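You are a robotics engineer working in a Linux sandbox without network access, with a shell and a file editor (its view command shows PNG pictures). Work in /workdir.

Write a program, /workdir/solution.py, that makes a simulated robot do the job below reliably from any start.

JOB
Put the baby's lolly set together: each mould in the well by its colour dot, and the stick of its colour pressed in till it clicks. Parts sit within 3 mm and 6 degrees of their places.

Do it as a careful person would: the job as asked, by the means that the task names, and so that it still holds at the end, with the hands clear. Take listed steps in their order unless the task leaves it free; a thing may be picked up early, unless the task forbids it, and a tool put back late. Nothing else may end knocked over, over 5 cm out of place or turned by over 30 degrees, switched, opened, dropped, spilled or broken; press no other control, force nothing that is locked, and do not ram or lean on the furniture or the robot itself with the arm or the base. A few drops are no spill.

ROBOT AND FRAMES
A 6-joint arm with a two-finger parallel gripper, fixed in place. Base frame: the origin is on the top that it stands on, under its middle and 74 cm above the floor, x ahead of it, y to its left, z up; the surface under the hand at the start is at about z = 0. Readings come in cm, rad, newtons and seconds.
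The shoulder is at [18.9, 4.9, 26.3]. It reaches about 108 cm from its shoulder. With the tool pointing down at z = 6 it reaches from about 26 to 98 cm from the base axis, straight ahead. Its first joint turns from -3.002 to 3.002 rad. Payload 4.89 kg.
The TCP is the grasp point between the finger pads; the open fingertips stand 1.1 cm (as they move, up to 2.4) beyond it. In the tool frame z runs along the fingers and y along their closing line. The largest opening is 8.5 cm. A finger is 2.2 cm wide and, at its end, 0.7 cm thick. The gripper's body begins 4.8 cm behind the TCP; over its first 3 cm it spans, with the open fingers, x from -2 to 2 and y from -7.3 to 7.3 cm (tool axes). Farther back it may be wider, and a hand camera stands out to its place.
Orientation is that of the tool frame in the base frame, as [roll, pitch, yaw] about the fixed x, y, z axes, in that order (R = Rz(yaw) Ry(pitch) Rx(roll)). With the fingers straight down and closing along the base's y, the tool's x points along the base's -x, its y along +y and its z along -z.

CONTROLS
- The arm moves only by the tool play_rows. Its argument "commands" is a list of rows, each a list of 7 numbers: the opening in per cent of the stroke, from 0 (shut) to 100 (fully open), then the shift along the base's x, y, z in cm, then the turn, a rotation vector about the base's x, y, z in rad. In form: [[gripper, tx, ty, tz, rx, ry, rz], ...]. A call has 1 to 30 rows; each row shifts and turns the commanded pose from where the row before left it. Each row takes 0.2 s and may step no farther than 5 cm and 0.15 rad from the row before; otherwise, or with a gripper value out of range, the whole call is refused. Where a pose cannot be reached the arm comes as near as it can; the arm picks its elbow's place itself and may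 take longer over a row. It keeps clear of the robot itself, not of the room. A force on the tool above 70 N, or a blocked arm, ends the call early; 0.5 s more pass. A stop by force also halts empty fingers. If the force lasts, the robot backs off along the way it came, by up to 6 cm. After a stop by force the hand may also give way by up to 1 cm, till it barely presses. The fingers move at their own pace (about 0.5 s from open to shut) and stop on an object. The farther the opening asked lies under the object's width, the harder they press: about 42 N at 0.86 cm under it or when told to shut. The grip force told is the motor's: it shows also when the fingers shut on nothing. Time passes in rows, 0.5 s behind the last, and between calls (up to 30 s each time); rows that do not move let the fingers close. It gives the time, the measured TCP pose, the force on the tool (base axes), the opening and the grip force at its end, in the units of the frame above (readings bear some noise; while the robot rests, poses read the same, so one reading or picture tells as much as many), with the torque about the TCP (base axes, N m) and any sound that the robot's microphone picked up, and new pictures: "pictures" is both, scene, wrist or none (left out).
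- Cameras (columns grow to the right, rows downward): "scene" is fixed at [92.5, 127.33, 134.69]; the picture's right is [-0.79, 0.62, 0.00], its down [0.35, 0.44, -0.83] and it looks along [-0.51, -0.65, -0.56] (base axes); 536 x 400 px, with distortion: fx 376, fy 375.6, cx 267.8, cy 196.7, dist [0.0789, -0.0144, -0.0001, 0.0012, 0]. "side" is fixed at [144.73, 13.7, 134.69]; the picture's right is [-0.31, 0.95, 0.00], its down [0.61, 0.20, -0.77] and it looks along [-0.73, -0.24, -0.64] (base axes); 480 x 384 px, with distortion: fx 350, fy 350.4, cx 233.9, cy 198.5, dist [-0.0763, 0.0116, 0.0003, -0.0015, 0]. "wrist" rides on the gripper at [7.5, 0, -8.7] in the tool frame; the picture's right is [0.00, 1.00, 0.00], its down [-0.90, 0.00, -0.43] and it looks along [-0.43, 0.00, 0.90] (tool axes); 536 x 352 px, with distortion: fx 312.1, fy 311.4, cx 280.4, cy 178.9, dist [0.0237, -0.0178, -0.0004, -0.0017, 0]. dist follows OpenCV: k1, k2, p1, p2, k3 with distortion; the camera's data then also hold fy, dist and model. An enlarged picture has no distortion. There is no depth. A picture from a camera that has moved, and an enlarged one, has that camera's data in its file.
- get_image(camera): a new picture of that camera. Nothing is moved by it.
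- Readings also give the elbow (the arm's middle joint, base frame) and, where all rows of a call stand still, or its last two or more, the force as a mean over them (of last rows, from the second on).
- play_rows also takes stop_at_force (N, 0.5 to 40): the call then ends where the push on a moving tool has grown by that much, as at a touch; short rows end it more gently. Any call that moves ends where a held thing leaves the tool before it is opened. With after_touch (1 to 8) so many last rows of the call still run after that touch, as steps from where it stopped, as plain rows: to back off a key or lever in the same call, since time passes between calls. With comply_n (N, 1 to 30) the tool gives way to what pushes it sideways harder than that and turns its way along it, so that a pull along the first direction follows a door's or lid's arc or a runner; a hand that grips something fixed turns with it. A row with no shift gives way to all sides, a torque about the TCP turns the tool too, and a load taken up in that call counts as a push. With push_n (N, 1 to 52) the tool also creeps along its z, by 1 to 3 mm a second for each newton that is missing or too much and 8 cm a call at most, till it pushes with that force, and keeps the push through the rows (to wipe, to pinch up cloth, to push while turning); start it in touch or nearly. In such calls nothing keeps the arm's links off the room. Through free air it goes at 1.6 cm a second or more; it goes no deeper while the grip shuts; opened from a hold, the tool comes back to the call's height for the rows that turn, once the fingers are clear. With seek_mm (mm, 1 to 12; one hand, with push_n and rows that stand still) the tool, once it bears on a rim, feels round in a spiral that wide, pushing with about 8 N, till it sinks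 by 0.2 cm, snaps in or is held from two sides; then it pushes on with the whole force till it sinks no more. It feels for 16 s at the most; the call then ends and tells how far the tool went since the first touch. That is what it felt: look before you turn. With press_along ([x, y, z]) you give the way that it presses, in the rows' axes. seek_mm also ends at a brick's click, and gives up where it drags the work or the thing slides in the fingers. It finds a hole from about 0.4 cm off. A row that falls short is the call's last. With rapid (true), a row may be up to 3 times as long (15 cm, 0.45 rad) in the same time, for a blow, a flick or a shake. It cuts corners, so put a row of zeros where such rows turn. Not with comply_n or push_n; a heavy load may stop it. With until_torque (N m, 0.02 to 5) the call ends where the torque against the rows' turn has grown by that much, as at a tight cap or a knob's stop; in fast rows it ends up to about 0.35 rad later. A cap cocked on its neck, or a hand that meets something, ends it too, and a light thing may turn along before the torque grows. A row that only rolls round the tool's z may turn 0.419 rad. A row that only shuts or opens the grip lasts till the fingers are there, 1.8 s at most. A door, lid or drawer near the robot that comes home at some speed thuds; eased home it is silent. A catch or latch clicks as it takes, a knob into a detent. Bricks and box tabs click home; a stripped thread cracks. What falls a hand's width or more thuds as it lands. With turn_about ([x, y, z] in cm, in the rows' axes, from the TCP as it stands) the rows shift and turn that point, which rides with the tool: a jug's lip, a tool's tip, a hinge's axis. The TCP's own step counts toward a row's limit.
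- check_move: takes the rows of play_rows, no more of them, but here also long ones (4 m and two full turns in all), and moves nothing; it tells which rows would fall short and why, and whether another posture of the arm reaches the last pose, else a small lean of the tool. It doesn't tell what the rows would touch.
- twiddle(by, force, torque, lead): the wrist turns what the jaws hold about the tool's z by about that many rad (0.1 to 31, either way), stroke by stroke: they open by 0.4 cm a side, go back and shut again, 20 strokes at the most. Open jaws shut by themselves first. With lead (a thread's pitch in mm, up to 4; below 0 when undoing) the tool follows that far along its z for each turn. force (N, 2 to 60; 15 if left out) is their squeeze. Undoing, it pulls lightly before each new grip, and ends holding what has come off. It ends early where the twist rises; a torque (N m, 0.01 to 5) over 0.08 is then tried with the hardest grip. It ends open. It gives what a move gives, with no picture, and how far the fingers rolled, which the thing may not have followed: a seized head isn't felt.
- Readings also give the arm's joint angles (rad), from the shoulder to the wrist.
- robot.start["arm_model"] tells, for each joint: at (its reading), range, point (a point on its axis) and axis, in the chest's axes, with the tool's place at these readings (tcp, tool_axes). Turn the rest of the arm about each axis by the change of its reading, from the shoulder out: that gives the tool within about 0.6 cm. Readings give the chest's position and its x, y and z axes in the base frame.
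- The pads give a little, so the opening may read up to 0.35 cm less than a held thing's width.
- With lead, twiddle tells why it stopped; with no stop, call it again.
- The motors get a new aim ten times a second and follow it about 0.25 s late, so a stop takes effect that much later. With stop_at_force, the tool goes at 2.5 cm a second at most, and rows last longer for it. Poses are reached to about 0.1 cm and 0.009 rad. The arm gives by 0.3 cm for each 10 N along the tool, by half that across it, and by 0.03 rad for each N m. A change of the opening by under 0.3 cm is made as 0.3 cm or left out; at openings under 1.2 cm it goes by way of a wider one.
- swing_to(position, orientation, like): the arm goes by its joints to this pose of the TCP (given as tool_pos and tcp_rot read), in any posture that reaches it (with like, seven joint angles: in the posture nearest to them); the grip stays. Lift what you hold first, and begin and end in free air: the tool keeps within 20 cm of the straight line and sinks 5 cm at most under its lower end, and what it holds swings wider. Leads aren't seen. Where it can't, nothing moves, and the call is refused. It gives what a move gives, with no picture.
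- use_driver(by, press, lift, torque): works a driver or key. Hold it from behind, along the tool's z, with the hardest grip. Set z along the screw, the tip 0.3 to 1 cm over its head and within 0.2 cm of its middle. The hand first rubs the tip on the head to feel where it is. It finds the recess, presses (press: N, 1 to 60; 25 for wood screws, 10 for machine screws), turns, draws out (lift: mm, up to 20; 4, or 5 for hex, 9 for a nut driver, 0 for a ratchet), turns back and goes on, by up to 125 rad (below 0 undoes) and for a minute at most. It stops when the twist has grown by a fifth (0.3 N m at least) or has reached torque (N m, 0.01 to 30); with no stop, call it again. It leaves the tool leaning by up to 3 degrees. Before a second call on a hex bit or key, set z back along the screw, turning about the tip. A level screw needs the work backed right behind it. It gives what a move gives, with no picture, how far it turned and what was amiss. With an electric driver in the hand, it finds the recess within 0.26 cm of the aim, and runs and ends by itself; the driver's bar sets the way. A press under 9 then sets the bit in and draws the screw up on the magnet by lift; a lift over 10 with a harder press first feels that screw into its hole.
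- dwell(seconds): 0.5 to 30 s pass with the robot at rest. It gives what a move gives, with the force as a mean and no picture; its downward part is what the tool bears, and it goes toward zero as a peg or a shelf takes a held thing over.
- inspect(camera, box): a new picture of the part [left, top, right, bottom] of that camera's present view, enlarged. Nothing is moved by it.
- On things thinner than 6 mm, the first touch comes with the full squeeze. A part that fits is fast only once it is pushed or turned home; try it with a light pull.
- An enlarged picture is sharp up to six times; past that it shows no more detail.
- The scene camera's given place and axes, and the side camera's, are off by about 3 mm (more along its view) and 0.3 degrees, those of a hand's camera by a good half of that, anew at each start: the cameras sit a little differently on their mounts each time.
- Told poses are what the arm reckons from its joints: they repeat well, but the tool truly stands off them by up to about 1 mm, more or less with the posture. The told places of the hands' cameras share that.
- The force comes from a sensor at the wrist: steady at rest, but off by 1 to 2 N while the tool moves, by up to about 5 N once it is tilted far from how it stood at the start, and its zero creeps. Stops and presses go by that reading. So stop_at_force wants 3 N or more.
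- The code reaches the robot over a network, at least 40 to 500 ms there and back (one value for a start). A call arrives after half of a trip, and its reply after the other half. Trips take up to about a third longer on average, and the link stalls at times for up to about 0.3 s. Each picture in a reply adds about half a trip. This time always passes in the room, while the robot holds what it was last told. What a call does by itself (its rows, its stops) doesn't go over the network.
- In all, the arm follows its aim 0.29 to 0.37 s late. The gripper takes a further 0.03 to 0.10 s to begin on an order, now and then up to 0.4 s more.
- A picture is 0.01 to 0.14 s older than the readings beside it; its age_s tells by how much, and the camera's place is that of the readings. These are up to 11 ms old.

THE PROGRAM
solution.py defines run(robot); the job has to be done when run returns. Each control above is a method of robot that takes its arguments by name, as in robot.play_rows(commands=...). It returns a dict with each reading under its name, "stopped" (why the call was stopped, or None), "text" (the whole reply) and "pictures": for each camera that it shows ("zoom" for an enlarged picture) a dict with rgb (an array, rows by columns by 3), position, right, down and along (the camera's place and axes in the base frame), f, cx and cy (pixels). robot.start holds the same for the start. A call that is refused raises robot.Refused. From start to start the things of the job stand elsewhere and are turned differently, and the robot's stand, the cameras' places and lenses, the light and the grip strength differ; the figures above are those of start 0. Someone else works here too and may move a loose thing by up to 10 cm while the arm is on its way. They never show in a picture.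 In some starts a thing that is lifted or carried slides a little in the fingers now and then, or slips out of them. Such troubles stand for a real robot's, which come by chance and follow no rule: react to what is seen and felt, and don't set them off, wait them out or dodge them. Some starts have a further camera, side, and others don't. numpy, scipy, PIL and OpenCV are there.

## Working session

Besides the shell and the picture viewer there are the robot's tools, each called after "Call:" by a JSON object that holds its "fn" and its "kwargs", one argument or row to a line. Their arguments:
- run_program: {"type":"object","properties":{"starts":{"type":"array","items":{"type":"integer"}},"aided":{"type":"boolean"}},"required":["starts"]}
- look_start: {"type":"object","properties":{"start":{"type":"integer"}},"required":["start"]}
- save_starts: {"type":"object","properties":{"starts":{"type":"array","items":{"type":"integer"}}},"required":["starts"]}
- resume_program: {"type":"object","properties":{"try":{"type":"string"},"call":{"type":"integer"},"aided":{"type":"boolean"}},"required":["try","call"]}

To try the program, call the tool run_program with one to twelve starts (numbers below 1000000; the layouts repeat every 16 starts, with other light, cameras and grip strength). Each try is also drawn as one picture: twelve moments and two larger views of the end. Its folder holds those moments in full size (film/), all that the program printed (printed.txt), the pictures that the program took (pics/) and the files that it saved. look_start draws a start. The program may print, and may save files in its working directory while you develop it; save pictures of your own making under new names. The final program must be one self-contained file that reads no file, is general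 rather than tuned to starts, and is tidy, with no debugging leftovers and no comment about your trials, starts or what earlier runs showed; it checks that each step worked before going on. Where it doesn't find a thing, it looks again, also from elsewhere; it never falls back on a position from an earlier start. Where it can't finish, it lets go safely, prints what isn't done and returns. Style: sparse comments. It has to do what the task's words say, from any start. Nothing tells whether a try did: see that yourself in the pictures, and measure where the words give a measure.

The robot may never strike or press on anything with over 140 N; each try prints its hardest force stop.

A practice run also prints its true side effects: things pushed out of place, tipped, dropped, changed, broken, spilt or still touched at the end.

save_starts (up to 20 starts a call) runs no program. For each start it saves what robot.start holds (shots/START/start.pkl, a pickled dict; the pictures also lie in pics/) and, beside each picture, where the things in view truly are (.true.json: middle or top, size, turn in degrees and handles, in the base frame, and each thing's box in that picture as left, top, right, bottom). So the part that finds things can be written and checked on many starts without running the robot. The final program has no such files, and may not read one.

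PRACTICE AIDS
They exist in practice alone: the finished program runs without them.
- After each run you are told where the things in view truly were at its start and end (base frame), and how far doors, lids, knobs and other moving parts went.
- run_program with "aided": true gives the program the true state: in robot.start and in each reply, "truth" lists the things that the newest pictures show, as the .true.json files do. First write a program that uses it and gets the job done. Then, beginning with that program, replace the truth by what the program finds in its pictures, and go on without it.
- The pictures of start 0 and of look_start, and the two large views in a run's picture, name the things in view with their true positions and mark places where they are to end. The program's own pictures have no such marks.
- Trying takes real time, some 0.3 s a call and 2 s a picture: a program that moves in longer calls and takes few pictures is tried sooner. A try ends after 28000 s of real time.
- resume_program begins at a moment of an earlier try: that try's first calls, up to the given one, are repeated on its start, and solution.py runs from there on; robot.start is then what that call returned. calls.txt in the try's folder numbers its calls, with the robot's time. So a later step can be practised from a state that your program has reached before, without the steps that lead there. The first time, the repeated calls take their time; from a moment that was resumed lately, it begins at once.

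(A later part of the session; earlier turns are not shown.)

Call:
{"fn": "run_program", "kwargs": {
  "starts": [17,25,5,6,7,8,10,11,12,13,14,15],
  "aided": true
}}

```text
start 17: the program ran to its end; ended at 551 s after 348 calls; force stops 0; side effects: none; picture: runs/014_start17/film.png
truly, at the start (base frame, cm): lolly stand middle [41.8, 9.1, 1.8], turned -130.0 degrees; red lolly mould middle [75.8, 26.1, 3.5], turned -143.0 degrees; yellow lolly mould middle [61.6, 26.6, 3.5], turned -143.0 degrees; green lolly mould middle [70.3, 33.3, 3.5], turned -143.0 degrees; blue lolly mould middle [67.0, 19.5, 3.5], turned -143.0 degrees; purple lolly mould middle [68.7, 26.4, 3.5], turned -143.0 degrees; red lolly stick middle [34.0, -25.5, 5.1], turned -42.0 degrees; yellow lolly stick middle [22.0, -14.6, 5.1], turned -42.0 degrees; green lolly stick middle [30.0, -21.9, 5.1], turned -42.0 degrees; blue lolly stick middle [18.0, -11.0, 5.1], turned -42.0 degrees; purple lolly stick middle [26.0, -18.3, 5.1], turned -42.0 degrees; leaflet middle [63.3, -12.3, 13.3], turned -135.0 degrees; cream mould tray middle [68.7, 26.4, 0.7], turned -143.0 degrees
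truly, at the end (base frame, cm): lolly stand middle [42.0, 9.3, 1.8], turned -129.0 degrees; red lolly mould middle [49.9, 17.7, 3.9], turned -130.0 degrees; yellow lolly mould middle [46.2, 13.4, 3.9], turned -127.0 degrees; green lolly mould middle [42.6, 8.8, 3.9], turned -129.0 degrees; blue lolly mould middle [39.0, 4.3, 3.9], turned -129.0 degrees; purple lolly mould middle [35.3, -0.2, 3.9], turned -130.0 degrees; red lolly stick middle [49.9, 17.7, 6.6], turned -129.0 degrees; yellow lolly stick middle [46.2, 13.3, 6.6], turned -129.0 degrees; green lolly stick middle [42.6, 8.8, 6.5], turned 51.0 degrees; blue lolly stick middle [39.0, 4.3, 6.5], turned 51.0 degrees; purple lolly stick middle [35.3, -0.3, 6.6], turned -130.0 degrees; cream stick tray middle [26.0, -18.2, 2.8], turned -132.0 degrees; leaflet middle [63.3, -12.3, 13.3], turned -135.0 degrees
551 s (call 348): The lolly set is put together.

start 25: the program ran to its end; ended at 449 s after 373 calls; force stops 0; side effects: none; picture: runs/014_start25/film.png
truly, at the start (base frame, cm): lolly stand middle [44.6, 6.4, 1.8], turned -135.0 degrees; red lolly mould middle [73.6, 26.2, 3.5], turned -135.0 degrees; yellow lolly mould middle [59.4, 24.8, 3.5], turned -135.0 degrees; green lolly mould middle [67.2, 32.6, 3.5], turned -135.0 degrees; blue lolly mould middle [65.8, 18.4, 3.5], turned -135.0 degrees; purple lolly mould middle [66.5, 25.5, 3.5], turned -135.0 degrees; red lolly stick middle [34.4, -25.0, 5.1], turned -52.0 degrees; yellow lolly stick middle [24.3, -12.3, 5.1], turned -52.0 degrees; green lolly stick middle [31.0, -20.8, 5.1], turned -52.0 degrees; blue lolly stick middle [20.9, -8.1, 5.1], turned -52.0 degrees; purple lolly stick middle [27.7,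 -16.6, 5.1], turned -52.0 degrees; leaflet middle [63.7, -12.2, 13.3], turned -135.0 degrees
truly, at the end (base frame, cm): lolly stand middle [44.6, 6.4, 1.8], turned -135.0 degrees; red lolly mould middle [53.5, 14.0, 3.9], turned -135.0 degrees; yellow lolly mould middle [49.2, 10.0, 3.9], turned -134.0 degrees; green lolly mould middle [45.1, 5.9, 3.9], turned -134.0 degrees; blue lolly mould middle [41.1, 1.7, 3.9], turned -131.0 degrees; purple lolly mould middle [37.0, -2.4, 3.9], turned -134.0 degrees; red lolly stick middle [53.5, 14.0, 6.5], turned -135.0 degrees; yellow lolly stick middle [49.2, 10.0, 6.5], turned 45.0 degrees; green lolly stick middle [45.1, 5.9, 6.6], turned -135.0 degrees; blue lolly stick middle [41.1, 1.7, 6.6], turned -131.0 degrees; purple lolly stick middle [37.0, -2.4, 6.6], turned -135.0 degrees; cream stick tray middle [27.7, -16.6, 2.8], turned -141.0 degrees; leaflet middle [63.7, -12.2, 13.3], turned -135.0 degrees; cream mould tray middle [66.5, 25.5, 0.7], turned -135.0 degrees
143 s (call 120): yellow mould: the mould did not go into its well
367 s (call 306): blue stick: the blue stick is not in its place
449 s (call 373): Not done: blue stick

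start 5: the program ran to its end; ended at 428 s after 337 calls; force stops 0; side effects: none; picture: runs/014_start5/film.png
truly, at the start (base frame, cm): lolly stand middle [46.1, -22.0, 1.8], turned 178.0 degrees; red lolly mould middle [83.8, -31.7, 3.5], turned 170.0 degrees; yellow lolly mould middle [74.4, -21.0, 3.5], turned 170.0 degrees; green lolly mould middle [85.3, -22.8, 3.5], turned 170.0 degrees; blue lolly mould middle [72.9, -29.8, 3.5], turned 170.0 degrees; purple lolly mould middle [79.1, -26.3, 3.5], turned 170.0 degrees; red lolly stick middle [16.7, -38.2, 5.1], turned -98.0 degrees; yellow lolly stick middle [19.0, -22.2, 5.1], turned -98.0 degrees; green lolly stick middle [17.5, -32.9, 5.1], turned -98.0 degrees; blue lolly stick middle [19.8, -16.8, 5.1], turned -98.0 degrees; purple lolly stick middle [18.3, -27.5, 5.1], turned -98.0 degrees; leaflet middle [46.7, -50.0, 13.3], turned 180.0 degrees; cream stick tray middle [18.3, -27.5, 2.8], turned 172.0 degrees
truly, at the end (base frame, cm): lolly stand middle [46.1, -22.0, 1.8], turned 178.0 degrees; red lolly mould middle [57.6, -23.2, 3.9], turned 178.0 degrees; yellow lolly mould middle [51.9, -23.0, 3.9], turned 179.0 degrees; green lolly mould middle [46.1, -22.7, 3.9], turned 179.0 degrees; blue lolly mould middle [40.3, -22.6, 3.9], turned 178.0 degrees; purple lolly mould middle [34.5, -22.4, 3.9], turned 178.0 degrees; red lolly stick middle [57.6, -23.2, 6.5], turned -2.0 degrees; yellow lolly stick middle [51.9, -23.0, 6.6], turned -2.0 degrees; green lolly stick middle [46.1, -22.7, 6.6], turned -2.0 degrees; blue lolly stick middle [40.3, -22.7, 6.6], turned -2.0 degrees; purple lolly stick middle [34.5, -22.4, 6.6], turned -2.0 degrees; cream stick tray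 middle [18.2, -27.6, 2.8], turned 172.0 degrees; leaflet middle [46.7, -50.0, 13.3], turned 180.0 degrees
428 s (call 337): The lolly set is put together.

start 6: the program ran to its end; ended at 392 s after 335 calls; force stops 0; side effects: none; picture: runs/014_start6/film.png
truly, at the start (base frame, cm): lolly stand middle [46.7, -23.5, 1.8], turned 180.0 degrees; red lolly mould middle [82.8, -30.5, 3.5], turned -176.0 degrees; yellow lolly mould middle [71.2, -22.4, 3.5], turned -176.0 degrees; green lolly mould middle [82.1, -21.5, 3.5], turned -176.0 degrees; blue lolly mould middle [71.9, -31.3, 3.5], turned -176.0 degrees; purple lolly mould middle [77.0, -26.4, 3.5], turned -176.0 degrees; red lolly stick middle [17.8, -37.9, 5.1], turned -90.0 degrees; yellow lolly stick middle [17.8, -21.7, 5.1], turned -90.0 degrees; green lolly stick middle [17.8, -32.5, 5.1], turned -90.0 degrees; blue lolly stick middle [17.8, -16.3, 5.1], turned -90.0 degrees; purple lolly stick middle [17.8, -27.1, 5.1], turned -90.0 degrees; leaflet middle [46.7, -50.0, 13.3], turned 180.0 degrees; cream stick tray middle [17.8, -27.1, 2.8], turned -180.0 degrees
truly, at the end (base frame, cm): lolly stand middle [46.7, -23.5, 1.8], turned -180.0 degrees; red lolly mould middle [58.3, -24.3, 3.9], turned -180.0 degrees; yellow lolly mould middle [52.4, -24.3, 3.9], turned 180.0 degrees; green lolly mould middle [46.7, -24.3, 3.9], turned -180.0 degrees; blue lolly mould middle [40.9, -24.3, 3.9], turned 180.0 degrees; purple lolly mould middle [35.2, -24.3, 3.9], turned 179.0 degrees; red lolly stick middle [58.3, -24.3, 6.5], turned 0.0 degrees; yellow lolly stick middle [52.4, -24.3, 6.5], turned 0.0 degrees; green lolly stick middle [46.7, -24.3, 6.5], turned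 0.0 degrees; blue lolly stick middle [40.9, -24.3, 6.6], turned 0.0 degrees; purple lolly stick middle [35.1, -24.4, 6.6], turned 0.0 degrees; cream stick tray middle [17.8, -27.2, 2.8], turned -180.0 degrees; leaflet middle [46.7, -50.0, 13.3], turned 180.0 degrees
392 s (call 335): The lolly set is put together.

start 7: the program ran to its end; ended at 428 s after 341 calls; force stops 0; side effects: none; picture: runs/014_start7/film.png
truly, at the start (base frame, cm): lolly stand middle [46.5, -22.7, 1.8], turned -179.0 degrees; red lolly mould middle [83.1, -31.4, 3.5], turned -176.0 degrees; yellow lolly mould middle [71.4, -23.2, 3.5], turned -176.0 degrees; green lolly mould middle [82.4, -22.4, 3.5], turned -176.0 degrees; blue lolly mould middle [72.1, -32.2, 3.5], turned -176.0 degrees; purple lolly mould middle [77.2, -27.3, 3.5], turned -176.0 degrees; red lolly stick middle [19.7, -38.8, 5.1], turned -90.0 degrees; yellow lolly stick middle [19.7, -22.6, 5.1], turned -90.0 degrees; green lolly stick middle [19.7, -33.4, 5.1], turned -90.0 degrees; blue lolly stick middle [19.7, -17.2, 5.1], turned -90.0 degrees; purple lolly stick middle [19.7, -28.0, 5.1], turned -90.0 degrees; cream stick tray middle [19.7, -28.0, 2.8], turned 180.0 degrees; leaflet middle [46.7, -50.0, 13.3], turned 180.0 degrees; cream mould tray middle [77.2, -27.3, 0.7], turned -176.0 degrees
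truly, at the end (base frame, cm): lolly stand middle [46.5, -22.7, 1.8], turned -179.0 degrees; red lolly mould middle [58.1, -23.3, 3.9], turned -178.0 degrees; yellow lolly mould middle [52.3, -23.4, 3.9], turned -177.0 degrees; green lolly mould middle [46.5, -23.5, 3.9], turned -177.0 degrees; blue lolly mould middle [40.7, -23.7, 3.9], turned -178.0 degrees; purple lolly mould middle [35.0, -23.9, 3.9], turned -179.0 degrees; red lolly stick middle [58.1, -23.2, 6.5], turned 2.0 degrees; yellow lolly stick middle [52.3, -23.4, 6.5], turned 2.0 degrees; green lolly stick middle [46.5, -23.5, 6.5], turned 1.0 degrees; blue lolly stick middle [40.7, -23.7, 6.6], turned 2.0 degrees; purple lolly stick middle [35.0, -23.9, 6.5], turned 1.0 degrees; cream stick tray middle [19.6, -28.0, 2.8], turned -180.0 degrees; leaflet middle [46.7, -50.0, 13.3], turned 180.0 degrees; toy xylophone middle [46.7, -16.9, -23.8], turned 180.0 degrees
428 s (call 341): The lolly set is put together.

start 8: the program ran to its end; ended at 453 s after 345 calls; force stops 0; side effects: none; picture: runs/014_start8/film.png
truly, at the start (base frame, cm): lolly stand middle [45.9, -22.9, 1.8], turned -165.0 degrees; red lolly mould middle [81.4, -28.0, 3.5], turned -180.0 degrees; yellow lolly mould middle [70.3, -19.1, 3.5], turned -180.0 degrees; green lolly mould middle [81.3, -19.0, 3.5], turned -180.0 degrees; blue lolly mould middle [70.4, -28.1, 3.5], turned -180.0 degrees; purple lolly mould middle [75.8, -23.5, 3.5], turned -180.0 degrees; red lolly stick middle [19.7, -38.8, 5.1], turned -90.0 degrees; yellow lolly stick middle [19.7, -22.6, 5.1], turned -90.0 degrees; green lolly stick middle [19.7, -33.4, 5.1], turned -90.0 degrees; blue lolly stick middle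 [19.7, -17.2, 5.1], turned -90.0 degrees; purple lolly stick middle [19.7, -28.0, 5.1], turned -90.0 degrees; leaflet middle [46.7, -50.0, 13.3], turned 180.0 degrees; cream stick tray middle [19.7, -28.0, 2.8], turned 180.0 degrees
truly, at the end (base frame, cm): lolly stand middle [45.9, -22.9, 1.8], turned -165.0 degrees; red lolly mould middle [57.4, -20.8, 3.9], turned -165.0 degrees; yellow lolly mould middle [51.9, -22.2, 3.9], turned -166.0 degrees; green lolly mould middle [46.2, -23.7, 3.9], turned -164.0 degrees; blue lolly mould middle [40.5, -25.1, 3.9], turned -165.0 degrees; purple lolly mould middle [35.0, -26.7, 3.9], turned -165.0 degrees; red lolly stick middle [57.4, -20.8, 6.6], turned 15.0 degrees; yellow lolly stick middle [51.9, -22.2, 6.5], turned 15.0 degrees; green lolly stick middle [46.2, -23.6, 6.5], turned 15.0 degrees; blue lolly stick middle [40.5, -25.1, 6.5], turned 15.0 degrees; purple lolly stick middle [35.0, -26.6, 6.5], turned 15.0 degrees; cream stick tray middle [19.7, -28.0, 2.8], turned -180.0 degrees; leaflet middle [46.7, -50.0, 13.3], turned 180.0 degrees; toy xylophone middle [46.7, -16.9, -23.8], turned 180.0 degrees; cream mould tray middle [75.8, -23.5, 0.7], turned -180.0 degrees
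453 s (call 345): The lolly set is put together.

start 10: the program ran to its end; ended at 467 s after 337 calls; force stops 0; side effects: none; picture: runs/014_start10/film.png
truly, at the start (base frame, cm): lolly stand middle [49.8, -25.3, 1.8], turned -169.0 degrees; red lolly mould middle [86.1, -33.1, 3.5], turned -174.0 degrees; yellow lolly mould middle [74.3, -25.2, 3.5], turned -174.0 degrees; green lolly mould middle [85.2, -24.2, 3.5], turned -174.0 degrees; blue lolly mould middle [75.2, -34.2, 3.5], turned -174.0 degrees; purple lolly mould middle [80.2, -29.2, 3.5], turned -174.0 degrees; red lolly stick middle [21.9, -42.4, 5.1], turned -96.0 degrees; yellow lolly stick middle [23.5, -26.3, 5.1], turned -96.0 degrees; green lolly stick middle [22.4, -37.0, 5.1], turned -96.0 degrees; blue lolly stick middle [24.0, -20.9, 5.1], turned -96.0 degrees; purple lolly stick middle [22.9, -31.6, 5.1], turned -96.0 degrees; cream stick tray middle [22.9, -31.6, 2.8], turned 174.0 degrees; leaflet middle [50.2, -53.5, 13.3], turned 180.0 degrees
truly, at the end (base frame, cm): lolly stand middle [49.8, -25.3, 1.8], turned -169.0 degrees; red lolly mould middle [61.4, -23.8, 3.9], turned -169.0 degrees; yellow lolly mould middle [55.6, -25.0, 3.9], turned -168.0 degrees; green lolly mould middle [49.9, -26.1, 3.9], turned -169.0 degrees; blue lolly mould middle [44.2, -27.2, 3.9], turned -169.0 degrees; purple lolly mould middle [38.6, -28.3, 3.9], turned -169.0 degrees; red lolly stick middle [61.4, -23.9, 6.6], turned -169.0 degrees; yellow lolly stick middle [55.6, -25.0, 6.5], turned 11.0 degrees; green lolly stick middle [49.9, -26.0, 6.5], turned 11.0 degrees; blue lolly stick middle [44.2, -27.2, 6.6], turned 11.0 degrees; purple lolly stick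 middle [38.6, -28.2, 6.6], turned 11.0 degrees; cream stick tray middle [22.9, -31.6, 2.8], turned 174.0 degrees; leaflet middle [50.2, -53.5, 13.3], turned 180.0 degrees
467 s (call 337): The lolly set is put together.

start 11: the program ran to its end; ended at 413 s after 345 calls; force stops 0; side effects: none; picture: runs/014_start11/film.png
truly, at the start (base frame, cm): lolly stand middle [49.8, -19.6, 1.8], turned -179.0 degrees; red lolly mould middle [88.7, -24.5, 3.5], turned -171.0 degrees; yellow lolly mould middle [76.4, -17.4, 3.5], turned -171.0 degrees; green lolly mould middle [87.2, -15.6, 3.5], turned -171.0 degrees; blue lolly mould middle [77.8, -26.3, 3.5], turned -171.0 degrees; purple lolly mould middle [82.5, -20.9, 3.5], turned -171.0 degrees; red lolly stick middle [23.2, -35.3, 5.1], turned -90.0 degrees; yellow lolly stick middle [23.2, -19.1, 5.1], turned -90.0 degrees; green lolly stick middle [23.2, -29.9, 5.1], turned -90.0 degrees; blue lolly stick middle [23.2, -13.7, 5.1], turned -90.0 degrees; purple lolly stick middle [23.2, -24.5, 5.1], turned -90.0 degrees; leaflet middle [50.2, -46.4, 13.3], turned 180.0 degrees; cream stick tray middle [23.2, -24.5, 2.8], turned 180.0 degrees
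truly, at the end (base frame, cm): lolly stand middle [49.8, -19.6, 1.8], turned -179.0 degrees; red lolly mould middle [61.3, -20.3, 3.9], turned -179.0 degrees; yellow lolly mould middle [55.6, -20.3, 3.9], turned -178.0 degrees; green lolly mould middle [49.8, -20.4, 3.9], turned -178.0 degrees; blue lolly mould middle [44.0, -20.6, 3.9], turned -179.0 degrees; purple lolly mould middle [38.3, -20.5, 3.9], turned -179.0 degrees; red lolly stick middle [61.3, -20.2, 6.5], turned 1.0 degrees; yellow lolly stick middle [55.6, -20.4, 6.5], turned 1.0 degrees; green lolly stick middle [49.8, -20.4, 6.5], turned 1.0 degrees; blue lolly stick middle [44.0, -20.5, 6.5], turned 1.0 degrees; purple lolly stick middle [38.3, -20.5, 6.5], turned 1.0 degrees; cream stick tray middle [23.2, -24.5, 2.8], turned 180.0 degrees; leaflet middle [50.2, -46.4, 13.3], turned 180.0 degrees; toy xylophone middle [50.2, -13.4, -23.8], turned 180.0 degrees; scrap tray middle [23.2, -13.4, -24.9], turned 180.0 degrees
413 s (call 345): The lolly set is put together.

start 12: the program ran to its end; ended at 442 s after 335 calls; force stops 0; side effects: none; picture: runs/014_start12/film.png
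truly, at the start (base frame, cm): lolly stand middle [49.7, -23.8, 1.8], turned -175.0 degrees; red lolly mould middle [86.7, -33.3, 3.5], turned -170.0 degrees; yellow lolly mould middle [74.3, -26.4, 3.5], turned -170.0 degrees; green lolly mould middle [85.1, -24.5, 3.5], turned -170.0 degrees; blue lolly mould middle [75.9, -35.3, 3.5], turned -170.0 degrees; purple lolly mould middle [80.5, -29.9, 3.5], turned -170.0 degrees; red lolly stick middle [19.3, -41.1, 5.1], turned -101.0 degrees; yellow lolly stick middle [22.4, -25.2, 5.1], turned -101.0 degrees; green lolly stick middle [20.3, -35.8, 5.1], turned -101.0 degrees; blue lolly stick middle [23.4, -19.9, 5.1], turned -101.0 degrees; purple lolly stick middle [21.3, -30.5, 5.1], turned -101.0 degrees; cream stick tray middle [21.3, -30.5, 2.8], turned 169.0 degrees; leaflet middle [50.2, -53.5, 13.3], turned 180.0 degrees
truly, at the end (base frame, cm): lolly stand middle [49.7, -23.8, 1.8], turned -175.0 degrees; red lolly mould middle [61.4, -23.5, 3.9], turned -174.0 degrees; yellow lolly mould middle [55.6, -23.9, 3.9], turned -174.0 degrees; green lolly mould middle [49.8, -24.6, 3.9], turned -174.0 degrees; blue lolly mould middle [44.0, -25.1, 3.9], turned -174.0 degrees; purple lolly mould middle [38.2, -25.7, 3.9], turned -174.0 degrees; red lolly stick middle [61.3, -23.4, 6.6], turned 5.0 degrees; yellow lolly stick middle [55.6, -23.9, 6.5], turned 5.0 degrees; green lolly stick middle [49.8, -24.6, 6.6], turned 6.0 degrees; blue lolly stick middle [44.0, -25.1, 6.6], turned 5.0 degrees; purple lolly stick middle [21.3, -30.5, 5.1], turned -101.0 degrees; cream stick tray middle [21.3, -30.5, 2.8], turned 169.0 degrees; leaflet middle [50.2, -53.5, 13.3], turned 180.0 degrees; cream mould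 tray middle [80.5, -29.9, 0.7], turned -170.0 degrees
424 s (call 307): purple stick: no way to there
428 s (call 315): purple stick: no way to there
432 s (call 323): purple stick: no way to there
436 s (call 331): purple stick: no way to there
442 s (call 335): Not done: purple stick

start 13: the program ran to its end; ended at 483 s after 340 calls; force stops 0; side effects: none; picture: runs/014_start13/film.png
truly, at the start (base frame, cm): lolly stand middle [46.7, -23.5, 1.8], turned 180.0 degrees; red lolly mould middle [81.4, -28.3, 3.5], turned -178.0 degrees; yellow lolly mould middle [70.0, -19.8, 3.5], turned -178.0 degrees; green lolly mould middle [81.0, -19.3, 3.5], turned -178.0 degrees; blue lolly mould middle [70.4, -28.7, 3.5], turned -178.0 degrees; purple lolly mould middle [75.7, -24.0, 3.5], turned -178.0 degrees; red lolly stick middle [16.7, -38.6, 5.1], turned -94.0 degrees; yellow lolly stick middle [17.9, -22.4, 5.1], turned -94.0 degrees; green lolly stick middle [17.1, -33.2, 5.1], turned -94.0 degrees; blue lolly stick middle [18.3, -17.1, 5.1], turned -94.0 degrees; purple lolly stick middle [17.5, -27.8, 5.1], turned -94.0 degrees; cream stick tray middle [17.5, -27.8, 2.8], turned 176.0 degrees; leaflet middle [46.7, -50.0, 13.3], turned 180.0 degrees
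truly, at the end (base frame, cm): lolly stand middle [46.7, -23.5, 1.8], turned -180.0 degrees; red lolly mould middle [58.2, -24.4, 3.9], turned -180.0 degrees; yellow lolly mould middle [52.5, -24.3, 3.9], turned -180.0 degrees; green lolly mould middle [46.7, -24.3, 3.9], turned -180.0 degrees; blue lolly mould middle [40.9, -24.3, 3.9], turned -180.0 degrees; purple lolly mould middle [35.0, -24.3, 3.9], turned 180.0 degrees; red lolly stick middle [58.2, -24.4, 6.5], turned 0.0 degrees; yellow lolly stick middle [52.5, -24.3, 6.5], turned 0.0 degrees; green lolly stick middle [46.7, -24.3, 6.5], turned 0.0 degrees; blue lolly stick middle [40.9, -24.3, 6.5], turned 0.0 degrees; purple lolly stick middle [35.0, -24.3, 6.5], turned 0.0 degrees; cream stick tray middle [17.5, -27.8, 2.8], turned 176.0 degrees; leaflet middle [46.7, -50.0, 13.3], turned 180.0 degrees; yellow bar middle [46.7, -16.9, -22.7], turned 180.0 degrees; orange bar middle [52.1, -16.9, -22.7], turned 180.0 degrees; cream mould tray middle [75.7, -24.0, 0.7], turned -178.0 degrees
482 s (call 340): The lolly set is put together.

start 14: the program ran to its end; ended at 466 s after 338 calls; force stops 0; side effects: none; picture: runs/014_start14/film.png
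truly, at the start (base frame, cm): lolly stand middle [46.7, -23.5, 1.8], turned 180.0 degrees; red lolly mould middle [81.8, -29.0, 3.5], turned -177.0 degrees; yellow lolly mould middle [70.3, -20.7, 3.5], turned -177.0 degrees; green lolly mould middle [81.3, -20.0, 3.5], turned -177.0 degrees; blue lolly mould middle [70.8, -29.7, 3.5], turned -177.0 degrees; purple lolly mould middle [76.1, -24.9, 3.5], turned -177.0 degrees; red lolly stick middle [19.7, -38.8, 5.1], turned -90.0 degrees; yellow lolly stick middle [19.7, -22.6, 5.1], turned -90.0 degrees; green lolly stick middle [19.7, -33.4, 5.1], turned -90.0 degrees; blue lolly stick middle [19.7, -17.2, 5.1], turned -90.0 degrees; purple lolly stick middle [19.7, -28.0, 5.1], turned -90.0 degrees; cream stick tray middle [19.7, -28.0, 2.8], turned 180.0 degrees; leaflet middle [46.7, -50.0, 13.3], turned 180.0 degrees
truly, at the end (base frame, cm): lolly stand middle [46.7, -23.5, 1.8], turned -180.0 degrees; red lolly mould middle [58.2, -24.3, 3.9], turned 180.0 degrees; yellow lolly mould middle [52.4, -24.4, 3.9], turned -180.0 degrees; green lolly mould middle [46.6, -24.3, 3.9], turned 180.0 degrees; blue lolly mould middle [40.8, -24.3, 3.9], turned -180.0 degrees; purple lolly mould middle [35.0, -24.3, 3.9], turned 180.0 degrees; red lolly stick middle [58.2, -24.3, 6.6], turned 0.0 degrees; yellow lolly stick middle [52.4, -24.4, 6.5], turned 0.0 degrees; green lolly stick middle [46.6, -24.3, 6.6], turned 0.0 degrees; blue lolly stick middle [40.8, -24.3, 6.6], turned 0.0 degrees; purple lolly stick middle [35.0, -24.2, 6.5], turned 0.0 degrees; cream stick tray middle [19.7, -28.0, 2.8], turned -180.0 degrees; leaflet middle [46.7, -50.0, 13.3], turned 180.0 degrees; toy xylophone middle [46.7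, -16.9, -23.8], turned 180.0 degrees; cream mould tray middle [76.1, -24.9, 0.7], turned -177.0 degrees
466 s (call 338): The lolly set is put together.

start 15: the program ran to its end; ended at 464 s after 343 calls; force stops 0; side effects: none; picture: runs/014_start15/film.png
truly, at the start (base frame, cm): lolly stand middle [46.5, -23.2, 1.8], turned -177.0 degrees; red lolly mould middle [81.2, -30.0, 3.5], turned 180.0 degrees; yellow lolly mould middle [70.2, -21.0, 3.5], turned 180.0 degrees; green lolly mould middle [81.2, -21.0, 3.5], turned 180.0 degrees; blue lolly mould middle [70.2, -30.0, 3.5], turned 180.0 degrees; purple lolly mould middle [75.7, -25.5, 3.5], turned 180.0 degrees; red lolly stick middle [14.3, -37.5, 5.1], turned -106.0 degrees; yellow lolly stick middle [18.7, -21.9, 5.1], turned -106.0 degrees; green lolly stick middle [15.8, -32.3, 5.1], turned -106.0 degrees; blue lolly stick middle [20.2, -16.7, 5.1], turned -106.0 degrees; purple lolly stick middle [17.2, -27.1, 5.1], turned -106.0 degrees; cream mould tray middle [75.7, -25.5, 0.7], turned 180.0 degrees
truly, at the end (base frame, cm): lolly stand middle [46.5, -23.2, 1.8], turned -177.0 degrees; red lolly mould middle [58.2, -23.3, 3.9], turned -176.0 degrees; yellow lolly mould middle [52.4, -23.6, 3.9], turned -176.0 degrees; green lolly mould middle [46.6, -23.9, 3.9], turned -176.0 degrees; blue lolly mould middle [40.8, -24.2, 3.9], turned -177.0 degrees; purple lolly mould middle [35.0, -24.5, 3.9], turned -177.0 degrees; red lolly stick middle [58.2, -23.3, 6.5], turned 3.0 degrees; yellow lolly stick middle [52.4, -23.6, 6.6], turned 3.0 degrees; green lolly stick middle [46.6, -23.9, 6.6], turned 3.0 degrees; blue lolly stick middle [40.8, -24.2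, 6.6], turned 3.0 degrees; purple lolly stick middle [35.0, -24.5, 6.6], turned 3.0 degrees; cream stick tray middle [17.2, -27.1, 2.8], turned 164.0 degrees; leaflet middle [46.7, -50.0, 13.3], turned 180.0 degrees; cream mould tray middle [75.7, -25.5, 0.7], turned 180.0 degrees
464 s (call 343): The lolly set is put together.
```

```bash
cd /workdir; grep -H "SLID\|MOVED" runs/014_*/trace.txt | cut -c10-190 | head -30; echo; grep -B9 -m1 "no way" runs/014_start12/trace.txt | cut -c1-260; echo; grep -B14 -m1 "did not go" runs/014_start25/trace.txt | cut -c1-200; echo;  grep -B5 -m1 "not in its" runs/014_start25/trace.txt | cut -c1-200
```

```text
start10/trace.txt: 103.5    SLID red stick [1.18 0.00 3.69] -> [1.21 -0.06 4.14] true tilt 28 thought 31
start13/trace.txt: 193.9    SLID yellow stick [1.18 0.00 3.69] -> [1.18 0.05 4.04] true tilt 30 thought 31
start13/trace.txt: 248.1    SLID green mould [-0.11 -0.01 3.62] -> [-0.07 -0.04 3.26] true tilt 0 thought 0
start13/trace.txt: 452.2    SLID purple stick [1.18 0.00 3.69] -> [1.16 0.04 4.08] true tilt 29 thought 31
start15/trace.txt: 149.6    SLID yellow mould [0.00 0.00 3.50] -> [-0.20 0.06 3.91] true tilt 5 thought 6
start17/trace.txt: 139.0    MOVED lolly stand [41.8, 9.1, 1.8] -130.0 0 -> [42.0, 9.3, 1.8] -129.0 0
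start17/trace.txt: 418.0    SLID blue stick [1.18 -0.00 3.69] -> [1.23 0.03 4.06] true tilt 31 thought 31
start5/trace.txt:  96.0    SLID red stick [1.18 0.00 3.69] -> [1.16 -0.00 4.03] true tilt 28 thought 31
start5/trace.txt: 145.2    SLID yellow mould [0.02 0.06 3.58] -> [-0.01 -0.02 3.21] true tilt 0 thought 0
start5/trace.txt: 222.3    SLID green mould [-0.15 0.01 3.30] -> [-0.11 -0.05 2.79] true tilt 1 thought 0
start6/trace.txt:  90.3    SLID red stick [1.18 0.00 3.69] -> [1.19 -0.04 4.03] true tilt 28 thought 31
start6/trace.txt: 228.6    SLID green stick [1.18 0.00 3.69] -> [1.26 0.01 4.13] true tilt 28 thought 31
start8/trace.txt:  66.9    SLID red mould [0.00 -0.00 3.50] -> [-0.23 0.04 3.24] true tilt 4 thought 6

 420.4 #298 seat<deliver 18 [38.21 -25.67 7.38] F [-0.6 0.2 0.9] M [-0.06 -0.11 0.02] w 2.64 19.1 j7 0.469 stopped in row 18: the force on the tool changed by as much as was asked; the commanded pose now lies on the row's line, as far along as the tool got
 422.1 #299 let_go<set_down 3 [38.20 -25.66 7.38] F [-0.7 0.4 0.7] M [-0.06 -0.12 0.01] w 3.36 0.0 j7 0.469 
 424.0 #300 set_down<seat 5 [38.20 -25.62 14.39] F [-0.7 0.3 0.2] M [-0.05 -0.12 -0.01] w 3.36 0.1 j7 0.469 
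 424.0 #301 LOOK v070 fit_in<work drift [0.00 0.02 0.01] bearing 96 slant 0
 424.0      fit remeasure<inspect purple mould score 1.00 [38.17 -25.67 3.90] yaw 4.7 tilt 0.0 | err [-0.03 0.03 -0.00] yaw -1.3 true tilt 0 moved [0.051 0.015]
 424.0 #304 check way<travel 6 would fall short: row 5, 6 (row 5: the arm would meet the robot's body; short by 0.5 cm and 0.017 rad; no clear posture reaches the last pose from here; it does with the tool turned by [-0.14, 0.209, 
 424.0 #305 check way<travel 6 would fall short: row 5, 6 (row 5: the arm would meet the robot's body; short by 0.7 cm and 0.017 rad; no clear posture reaches the last pose from here; it does with the tool turned by [-0.14, 0.209, 
 424.0 #306 check way<travel 7 would fall short: row 6, 7 (row 6: the arm would meet the robot's body; short by 1.0 cm and 0.035 rad; no clear posture reaches the last pose from here; it does with the tool turned by [-0.14, 0.209, 
 424.0 #307 check way<travel 8 would fall short: row 6, 7, 8 (row 6: the arm would meet the robot's body; short by 1.2 cm and 0.035 rad; no clear posture reaches the last pose from here; it does with the tool turned by [-0.14, 0.20
 424.0 !!!! purple stick: no way to there

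 134.3          prior [49.44 9.96 14.85] yaw 44.9 tilt 0.2 | err [0.54 -0.34 -1.25] yaw -1.1 true tilt 5 slide [-0.649 -0.076 -0.191 -0.012 0.075 0.009]
 138.4 #117 seat<deliver 16 [48.69 10.50 11.99] F [-0.3 0.4 0.0] M [-0.05 -0.05 0.02] w 2.65 17.2 j7 0.749 
 138.4 #118 LOOK v031 seat<deliver drift [0.03 0.04 0.02] bearing 135 slant 5
 138.4      stand True 4 [44.72 6.41 3.60] 45.11 shift [0.042 0.016 0.001] mount [0.09 -0.05 -0.00]
 138.4      fit check_grip<seat yellow mould score 0.69 [49.05 10.27 8.56] yaw 44.7 tilt 6.3 | err [0.15 0.07 0.06] yaw -1.3 true tilt 5 moved [0.883 0.111]
 138.4          prior [49.37 9.98 8.12] yaw 44.9 tilt 0.2 | err [0.47 -0.22 -0.38] yaw -1.1 true tilt 5 slide [0.736 0.004 -0.487 0.008 -0.110 0.004]
 138.4      fit check_grip<seat yellow mould score 0.74 [49.38 10.01 8.14] yaw 44.7 tilt 2.4 | err [0.48 -0.19 -0.36] yaw -1.3 true tilt 5 moved [0.257 0.261]
 138.4          prior [48.78 10.57 8.02] yaw 44.8 tilt 17.2 | err [-0.12 0.37 -0.48] yaw -1.2 true tilt 5 slide [-0.048 -0.014 -0.252 -0.011 -0.261 0.006]
 138.4      fit check_grip<seat yellow mould score 0.72 [49.34 9.98 8.31] yaw 44.8 tilt 9.4 | err [0.44 -0.22 -0.19] yaw -1.2 true tilt 5 moved [0.392 0.136]
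 138.4          prior [49.92 9.43 8.46] yaw 45.0 tilt 17.2 | err [1.02 -0.77 -0.04] yaw -1.0 true tilt 5 slide [0.391 -0.014 0.019 0.004 0.136 0.003]
 138.4      fit check_grip<seat yellow mould score 0.81 [49.24 10.09 8.31] yaw 44.5 tilt 2.8 | err [0.34 -0.11 -0.19] yaw -1.5 true tilt 5 moved [1.064 0.051]
 138.4          prior [49.42 9.92 7.32] yaw 44.9 tilt 0.2 | err [0.52 -0.28 -1.18] yaw -1.1 true tilt 5 slide [0.314 0.015 -1.017 0.010 -0.049 0.007]
 139.7 #119 seat<deliver 2 [48.99 10.21 11.39] F [-0.7 0.5 -0.5] M [-0.07 -0.12 0.01] w 2.65 18.0 j7 0.712 
 143.4 #120 seat<deliver 18 [48.99 10.21 8.18] F [-0.1 0.1 0.0] M [-0.01 -0.01 0.01] w 2.65 17.5 j7 0.714 stopped in row 16: the force on the tool changed by as much as was asked; the commanded pose n
 143.4 !!!! yellow mould: the mould did not go into its well

 365.7 #304 let_go<set_down 3 [40.68 1.31 14.02] F [-0.2 1.9 -0.5] M [-0.22 -0.08 -0.08] w 3.26 0.1 j7 -1.566 heard: snap
 367.4 #305 set_down<press 5 [38.23 -1.17 20.09] F [-0.5 2.1 -1.0] M [-0.23 -0.13 -0.11] w 3.26 0.0 j7 -1.74 
 367.4 #306 LOOK v067 fit_in<work drift [-0.04 0.06 3.22] bearing 225 slant 30
 367.4      fit remeasure<inspect blue stick score 0.82 [41.22 1.72 6.51] yaw 45.8 tilt 0.1 | err [0.12 0.02 -0.09] yaw -3.2 true tilt 3 moved [0.088 0.012]
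 367.4      fit remeasure<inspect blue stick score 0.96 [40.97 1.55 6.82] yaw 48.3 tilt 1.8 | err [-0.13 -0.15 0.22] yaw -0.7 true tilt 3 moved [0.416 0.064]
 367.4 !!!! blue stick: the blue stick is not in its place
```

```bash
cd /workdir; grep -B26 -m1 "not in its" runs/014_start25/trace.txt | head -22 | cut -c1-190; echo; grep -B14 -A3 -m1 "MOVED" runs/014_start17/trace.txt | cut -c1-190; echo; grep -B32 -m1 "did not go" runs/014_start25/trace.txt | head -19 | cut -c1-200
```

```text
 341.9 #283 press<deliver 4 [40.71 1.21 12.10] F [-0.3 1.0 -0.4] M [-0.13 -0.06 -0.04] w 2.58 24.8 j7 -1.567 
 343.4 #284 press<deliver 4 [40.75 1.28 11.68] F [-0.4 1.1 -0.3] M [-0.16 -0.09 -0.06] w 2.58 25.1 j7 -1.564 
 344.9 #285 press<deliver 4 [40.71 1.20 11.24] F [-0.9 0.8 -1.0] M [-0.06 -0.17 -0.07] w 2.58 25.3 j7 -1.567 
 346.3 #286 press<deliver 4 [40.70 1.21 10.80] F [-0.6 1.1 -0.8] M [-0.12 -0.13 -0.06] w 2.58 24.9 j7 -1.567 
 347.4 #287 press<deliver 2 [40.71 1.21 10.80] F [-0.5 1.1 -0.9] M [-0.10 -0.12 -0.06] w 2.58 25.6 j7 -1.567 
 348.4 #288 press<deliver 2 [40.71 1.21 10.80] F [-0.6 1.2 -0.8] M [-0.13 -0.13 -0.07] w 2.58 24.8 j7 -1.567 
 349.5 #289 press<deliver 2 [40.71 1.21 10.80] F [-0.8 0.8 -0.8] M [-0.08 -0.16 -0.06] w 2.58 24.4 j7 -1.567 
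 350.6 #290 press<deliver 2 [40.71 1.21 10.80] F [-0.6 0.8 -0.8] M [-0.08 -0.13 -0.04] w 2.58 24.4 j7 -1.567 
 351.6 #291 press<deliver 2 [40.71 1.21 10.80] F [-0.7 1.0 -0.8] M [-0.11 -0.15 -0.07] w 2.58 24.8 j7 -1.567 
 352.7 #292 press<deliver 2 [40.71 1.21 10.80] F [-0.6 0.9 -0.8] M [-0.09 -0.14 -0.05] w 2.58 25.6 j7 -1.567 
 353.8 #293 press<deliver 2 [40.71 1.21 10.80] F [-0.9 1.0 -0.9] M [-0.10 -0.18 -0.09] w 2.58 24.6 j7 -1.567 
 354.8 #294 press<deliver 2 [40.71 1.21 10.80] F [-0.5 0.8 -0.9] M [-0.08 -0.13 -0.04] w 2.58 25.0 j7 -1.567 
 355.9 #295 press<deliver 2 [40.71 1.21 10.80] F [-0.4 0.7 -0.8] M [-0.07 -0.11 -0.04] w 2.58 24.8 j7 -1.567 
 357.0 #296 press<deliver 2 [40.71 1.21 10.80] F [-0.6 0.8 -1.0] M [-0.07 -0.14 -0.04] w 2.58 25.0 j7 -1.567 
 358.0 #297 press<deliver 2 [40.71 1.21 10.80] F [-0.7 1.1 -0.7] M [-0.11 -0.14 -0.07] w 2.58 24.8 j7 -1.567 
 359.1 #298 press<deliver 2 [40.71 1.21 10.80] F [-0.5 1.0 -0.8] M [-0.09 -0.13 -0.05] w 2.58 25.0 j7 -1.567 
 360.2 #299 press<deliver 2 [40.71 1.21 10.80] F [-0.7 1.0 -0.9] M [-0.09 -0.16 -0.06] w 2.58 25.2 j7 -1.567 
 361.2 #300 press<deliver 2 [40.71 1.21 10.80] F [-0.5 1.0 -0.7] M [-0.11 -0.13 -0.06] w 2.58 25.2 j7 -1.567 
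 362.3 #301 press<deliver 2 [40.71 1.21 10.80] F [-0.6 1.1 -0.9] M [-0.12 -0.13 -0.06] w 2.58 24.9 j7 -1.567 
 363.4 #302 press<deliver 2 [40.71 1.21 10.80] F [-0.6 1.1 -0.8] M [-0.12 -0.14 -0.07] w 2.58 25.0 j7 -1.567 
 364.2 #303 press<deliver 1 [40.68 1.32 14.02] F [-0.5 1.7 -0.4] M [-0.20 -0.10 -0.09] w 2.58 24.9 j7 -1.564 
 365.7 #304 let_go<set_down 3 [40.68 1.31 14.02] F [-0.2 1.9 -0.5] M [-0.22 -0.08 -0.08] w 3.26 0.1 j7 -1.566 heard: snap

 120.2 #75 LOOK v022 see_stand<deliver drift [-0.03 0.03 0.00] bearing 140 slant 6
 120.2      stand True 5 [41.82 9.16 3.60] 50.39 shift [-0.016 0.017 0.000] mount [0.06 0.10 0.31]
 124.0 #78 travel<deliver 7 [49.46 17.90 20.45] F [1.5 -0.6 -1.4] M [0.03 0.11 -0.03] w 1.22 30.9 j7 0.934 
 124.0 #79 LOOK v023 deliver<fit_in drift [0.00 -0.00 0.01] bearing 140 slant 25
 124.0      stand False 0 [41.82 9.16 3.60] 50.39 shift [0.000 0.000 0.000] mount [0.06 0.10 0.31]
 124.0      fit check_grip<deliver red stick score 1.00 [49.85 17.62 16.54] yaw -129.8 tilt 0.4 | err [0.05 0.02 0.04] yaw 0.2 true tilt 0 moved [0.074 0.007]
 124.0          prior [49.83 17.59 16.61] yaw -129.8 tilt 0.0 | err [0.03 -0.01 0.11] yaw 0.2 true tilt 0 slide [0.037 0.036 0.053 -0.003 -0.007 0.001]
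 127.6 #80 deliver<fit_in 10 [49.48 17.90 15.94] F [1.3 -0.2 -1.0] M [0.01 0.09 -0.05] w 1.22 30.2 j7 0.934 
 130.2 #81 deliver<fit_in 8 [49.42 17.91 13.09] F [1.0 0.6 -0.5] M [-0.07 0.10 -0.06] w 1.22 30.5 j7 0.934 
 132.0 #82 press<deliver 4 [49.46 17.92 12.71] F [1.5 0.4 -0.7] M [-0.08 0.16 -0.08] w 1.22 30.3 j7 0.934 
 133.7 #83 press<deliver 4 [49.43 17.91 12.25] F [1.3 0.0 -0.9] M [-0.01 0.11 -0.05] w 1.22 30.7 j7 0.934 
 135.5 #84 press<deliver 4 [49.47 17.93 11.79] F [1.4 0.2 -1.1] M [-0.06 0.11 -0.06] w 1.22 30.5 j7 0.934 
 137.2 #85 press<deliver 4 [49.47 17.93 11.30] F [1.7 0.2 -1.2] M [-0.06 0.14 -0.06] w 1.22 30.2 j7 0.934 
 139.0 #86 press<deliver 4 [49.49 17.93 10.87] F [1.3 0.0 -0.5] M [0.00 0.12 -0.06] w 1.22 30.9 j7 0.934 
 139.0    MOVED lolly stand [41.8, 9.1, 1.8] -130.0 0 -> [42.0, 9.3, 1.8] -129.0 0
 140.3 #87 press<deliver 2 [49.50 17.96 10.78] F [1.7 0.3 1.8] M [-0.05 0.07 -0.07] w 1.22 31.0 j7 0.935 
 141.7 #88 press<deliver 2 [49.51 17.91 10.64] F [1.3 1.2 3.8] M [-0.02 0.04 -0.06] w 1.22 30.8 j7 0.934 
 143.1 #89 press<deliver 2 [49.44 17.95 10.49] F [2.2 0.5 3.6] M [-0.10 0.00 -0.07] w 1.22 30.9 j7 0.935 heard: snap

 132.8      fit check_grip<deliver yellow mould score 0.77 [49.51 9.90 15.56] yaw 44.7 tilt 1.7 | err [0.21 0.00 -0.04] yaw -1.3 true tilt 1 moved [0.135 0.030]
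 132.8          prior [49.31 9.93 15.58] yaw 45.1 tilt 0.0 | err [0.01 0.03 -0.02] yaw -0.9 true tilt 1 slide [-0.076 0.111 0.017 -0.005 -0.029 0.007]
 132.8      fit check_grip<deliver yellow mould score 0.84 [49.76 9.66 15.15] yaw 44.9 tilt 5.1 | err [0.46 -0.24 -0.45] yaw -1.1 true tilt 1 moved [0.704 0.211]
 132.8          prior [48.82 10.42 15.68] yaw 45.1 tilt 17.2 | err [-0.48 0.52 0.08] yaw -0.9 true tilt 1 slide [-0.562 0.107 0.410 -0.006 -0.210 0.004]
 132.8      fit check_grip<deliver yellow mould score 0.75 [49.51 9.90 15.58] yaw 44.7 tilt 1.7 | err [0.21 0.00 -0.02] yaw -1.3 true tilt 1 moved [0.311 0.270]
 132.8          prior [49.80 9.44 15.68] yaw 45.1 tilt 17.2 | err [0.50 -0.46 0.08] yaw -0.9 true tilt 1 slide [-0.288 0.114 -0.028 -0.004 0.270 0.007]
 132.8      fit check_grip<deliver yellow mould score 0.74 [49.53 9.89 15.56] yaw 44.6 tilt 1.9 | err [0.23 -0.01 -0.04] yaw -1.4 true tilt 1 moved [0.786 0.034]
 132.8          prior [49.31 9.93 14.78] yaw 45.1 tilt 0.0 | err [0.01 0.03 -0.82] yaw -0.9 true tilt 1 slide [-0.078 0.115 -0.774 -0.006 -0.033 0.008]
 134.3 #115 travel<deliver 3 [48.71 10.54 19.52] F [-0.3 0.4 -0.1] M [-0.04 -0.06 -0.01] w 2.65 17.7 j7 0.75 
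 134.3 #116 LOOK v030 deliver<fit_in drift [0.03 0.04 0.03] bearing 135 slant 5
 134.3      stand True 5 [44.68 6.39 3.60] 45.07 shift [-0.011 -0.020 -0.001] mount [0.09 -0.05 -0.00]
 134.3      fit check_grip<deliver yellow mould score 0.78 [49.72 9.63 15.11] yaw 44.4 tilt 6.2 | err [0.82 -0.67 -0.99] yaw -1.6 true tilt 5 moved [1.004 0.107]
 134.3          prior [49.39 10.02 15.65] yaw 44.9 tilt 0.2 | err [0.49 -0.28 -0.45] yaw -1.1 true tilt 5 slide [-0.780 -0.088 0.626 -0.012 0.106 0.009]
 134.3      fit check_grip<deliver yellow mould score 0.80 [49.65 9.71 15.26] yaw 44.8 tilt 3.9 | err [0.75 -0.59 -0.84] yaw -1.2 true tilt 5 moved [0.555 0.233]
 134.3          prior [48.80 10.61 15.55] yaw 44.8 tilt 17.2 | err [-0.10 0.31 -0.55] yaw -1.2 true tilt 5 slide [-0.511 -0.071 0.207 -0.011 -0.233 0.004]
 134.3      fit check_grip<deliver yellow mould score 0.72 [49.19 10.17 15.89] yaw 44.1 tilt 7.1 | err [0.29 -0.13 -0.21] yaw -1.9 true tilt 5 moved [0.497 0.176]
 134.3          prior [49.94 9.47 15.99] yaw 45.0 tilt 17.2 | err [1.04 -0.83 -0.11] yaw -1.0 true tilt 5 slide [0.492 -0.052 -0.051 -0.007 0.175 0.016]
 134.3      fit check_grip<deliver yellow mould score 0.74 [49.70 9.66 15.11] yaw 44.4 tilt 4.4 | err [0.80 -0.64 -0.99] yaw -1.6 true tilt 5 moved [0.680 0.076]
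 134.3          prior [49.44 9.96 14.85] yaw 44.9 tilt 0.2 | err [0.54 -0.34 -1.25] yaw -1.1 true tilt 5 slide [-0.649 -0.076 -0.191 -0.012 0.075 0.009]
```

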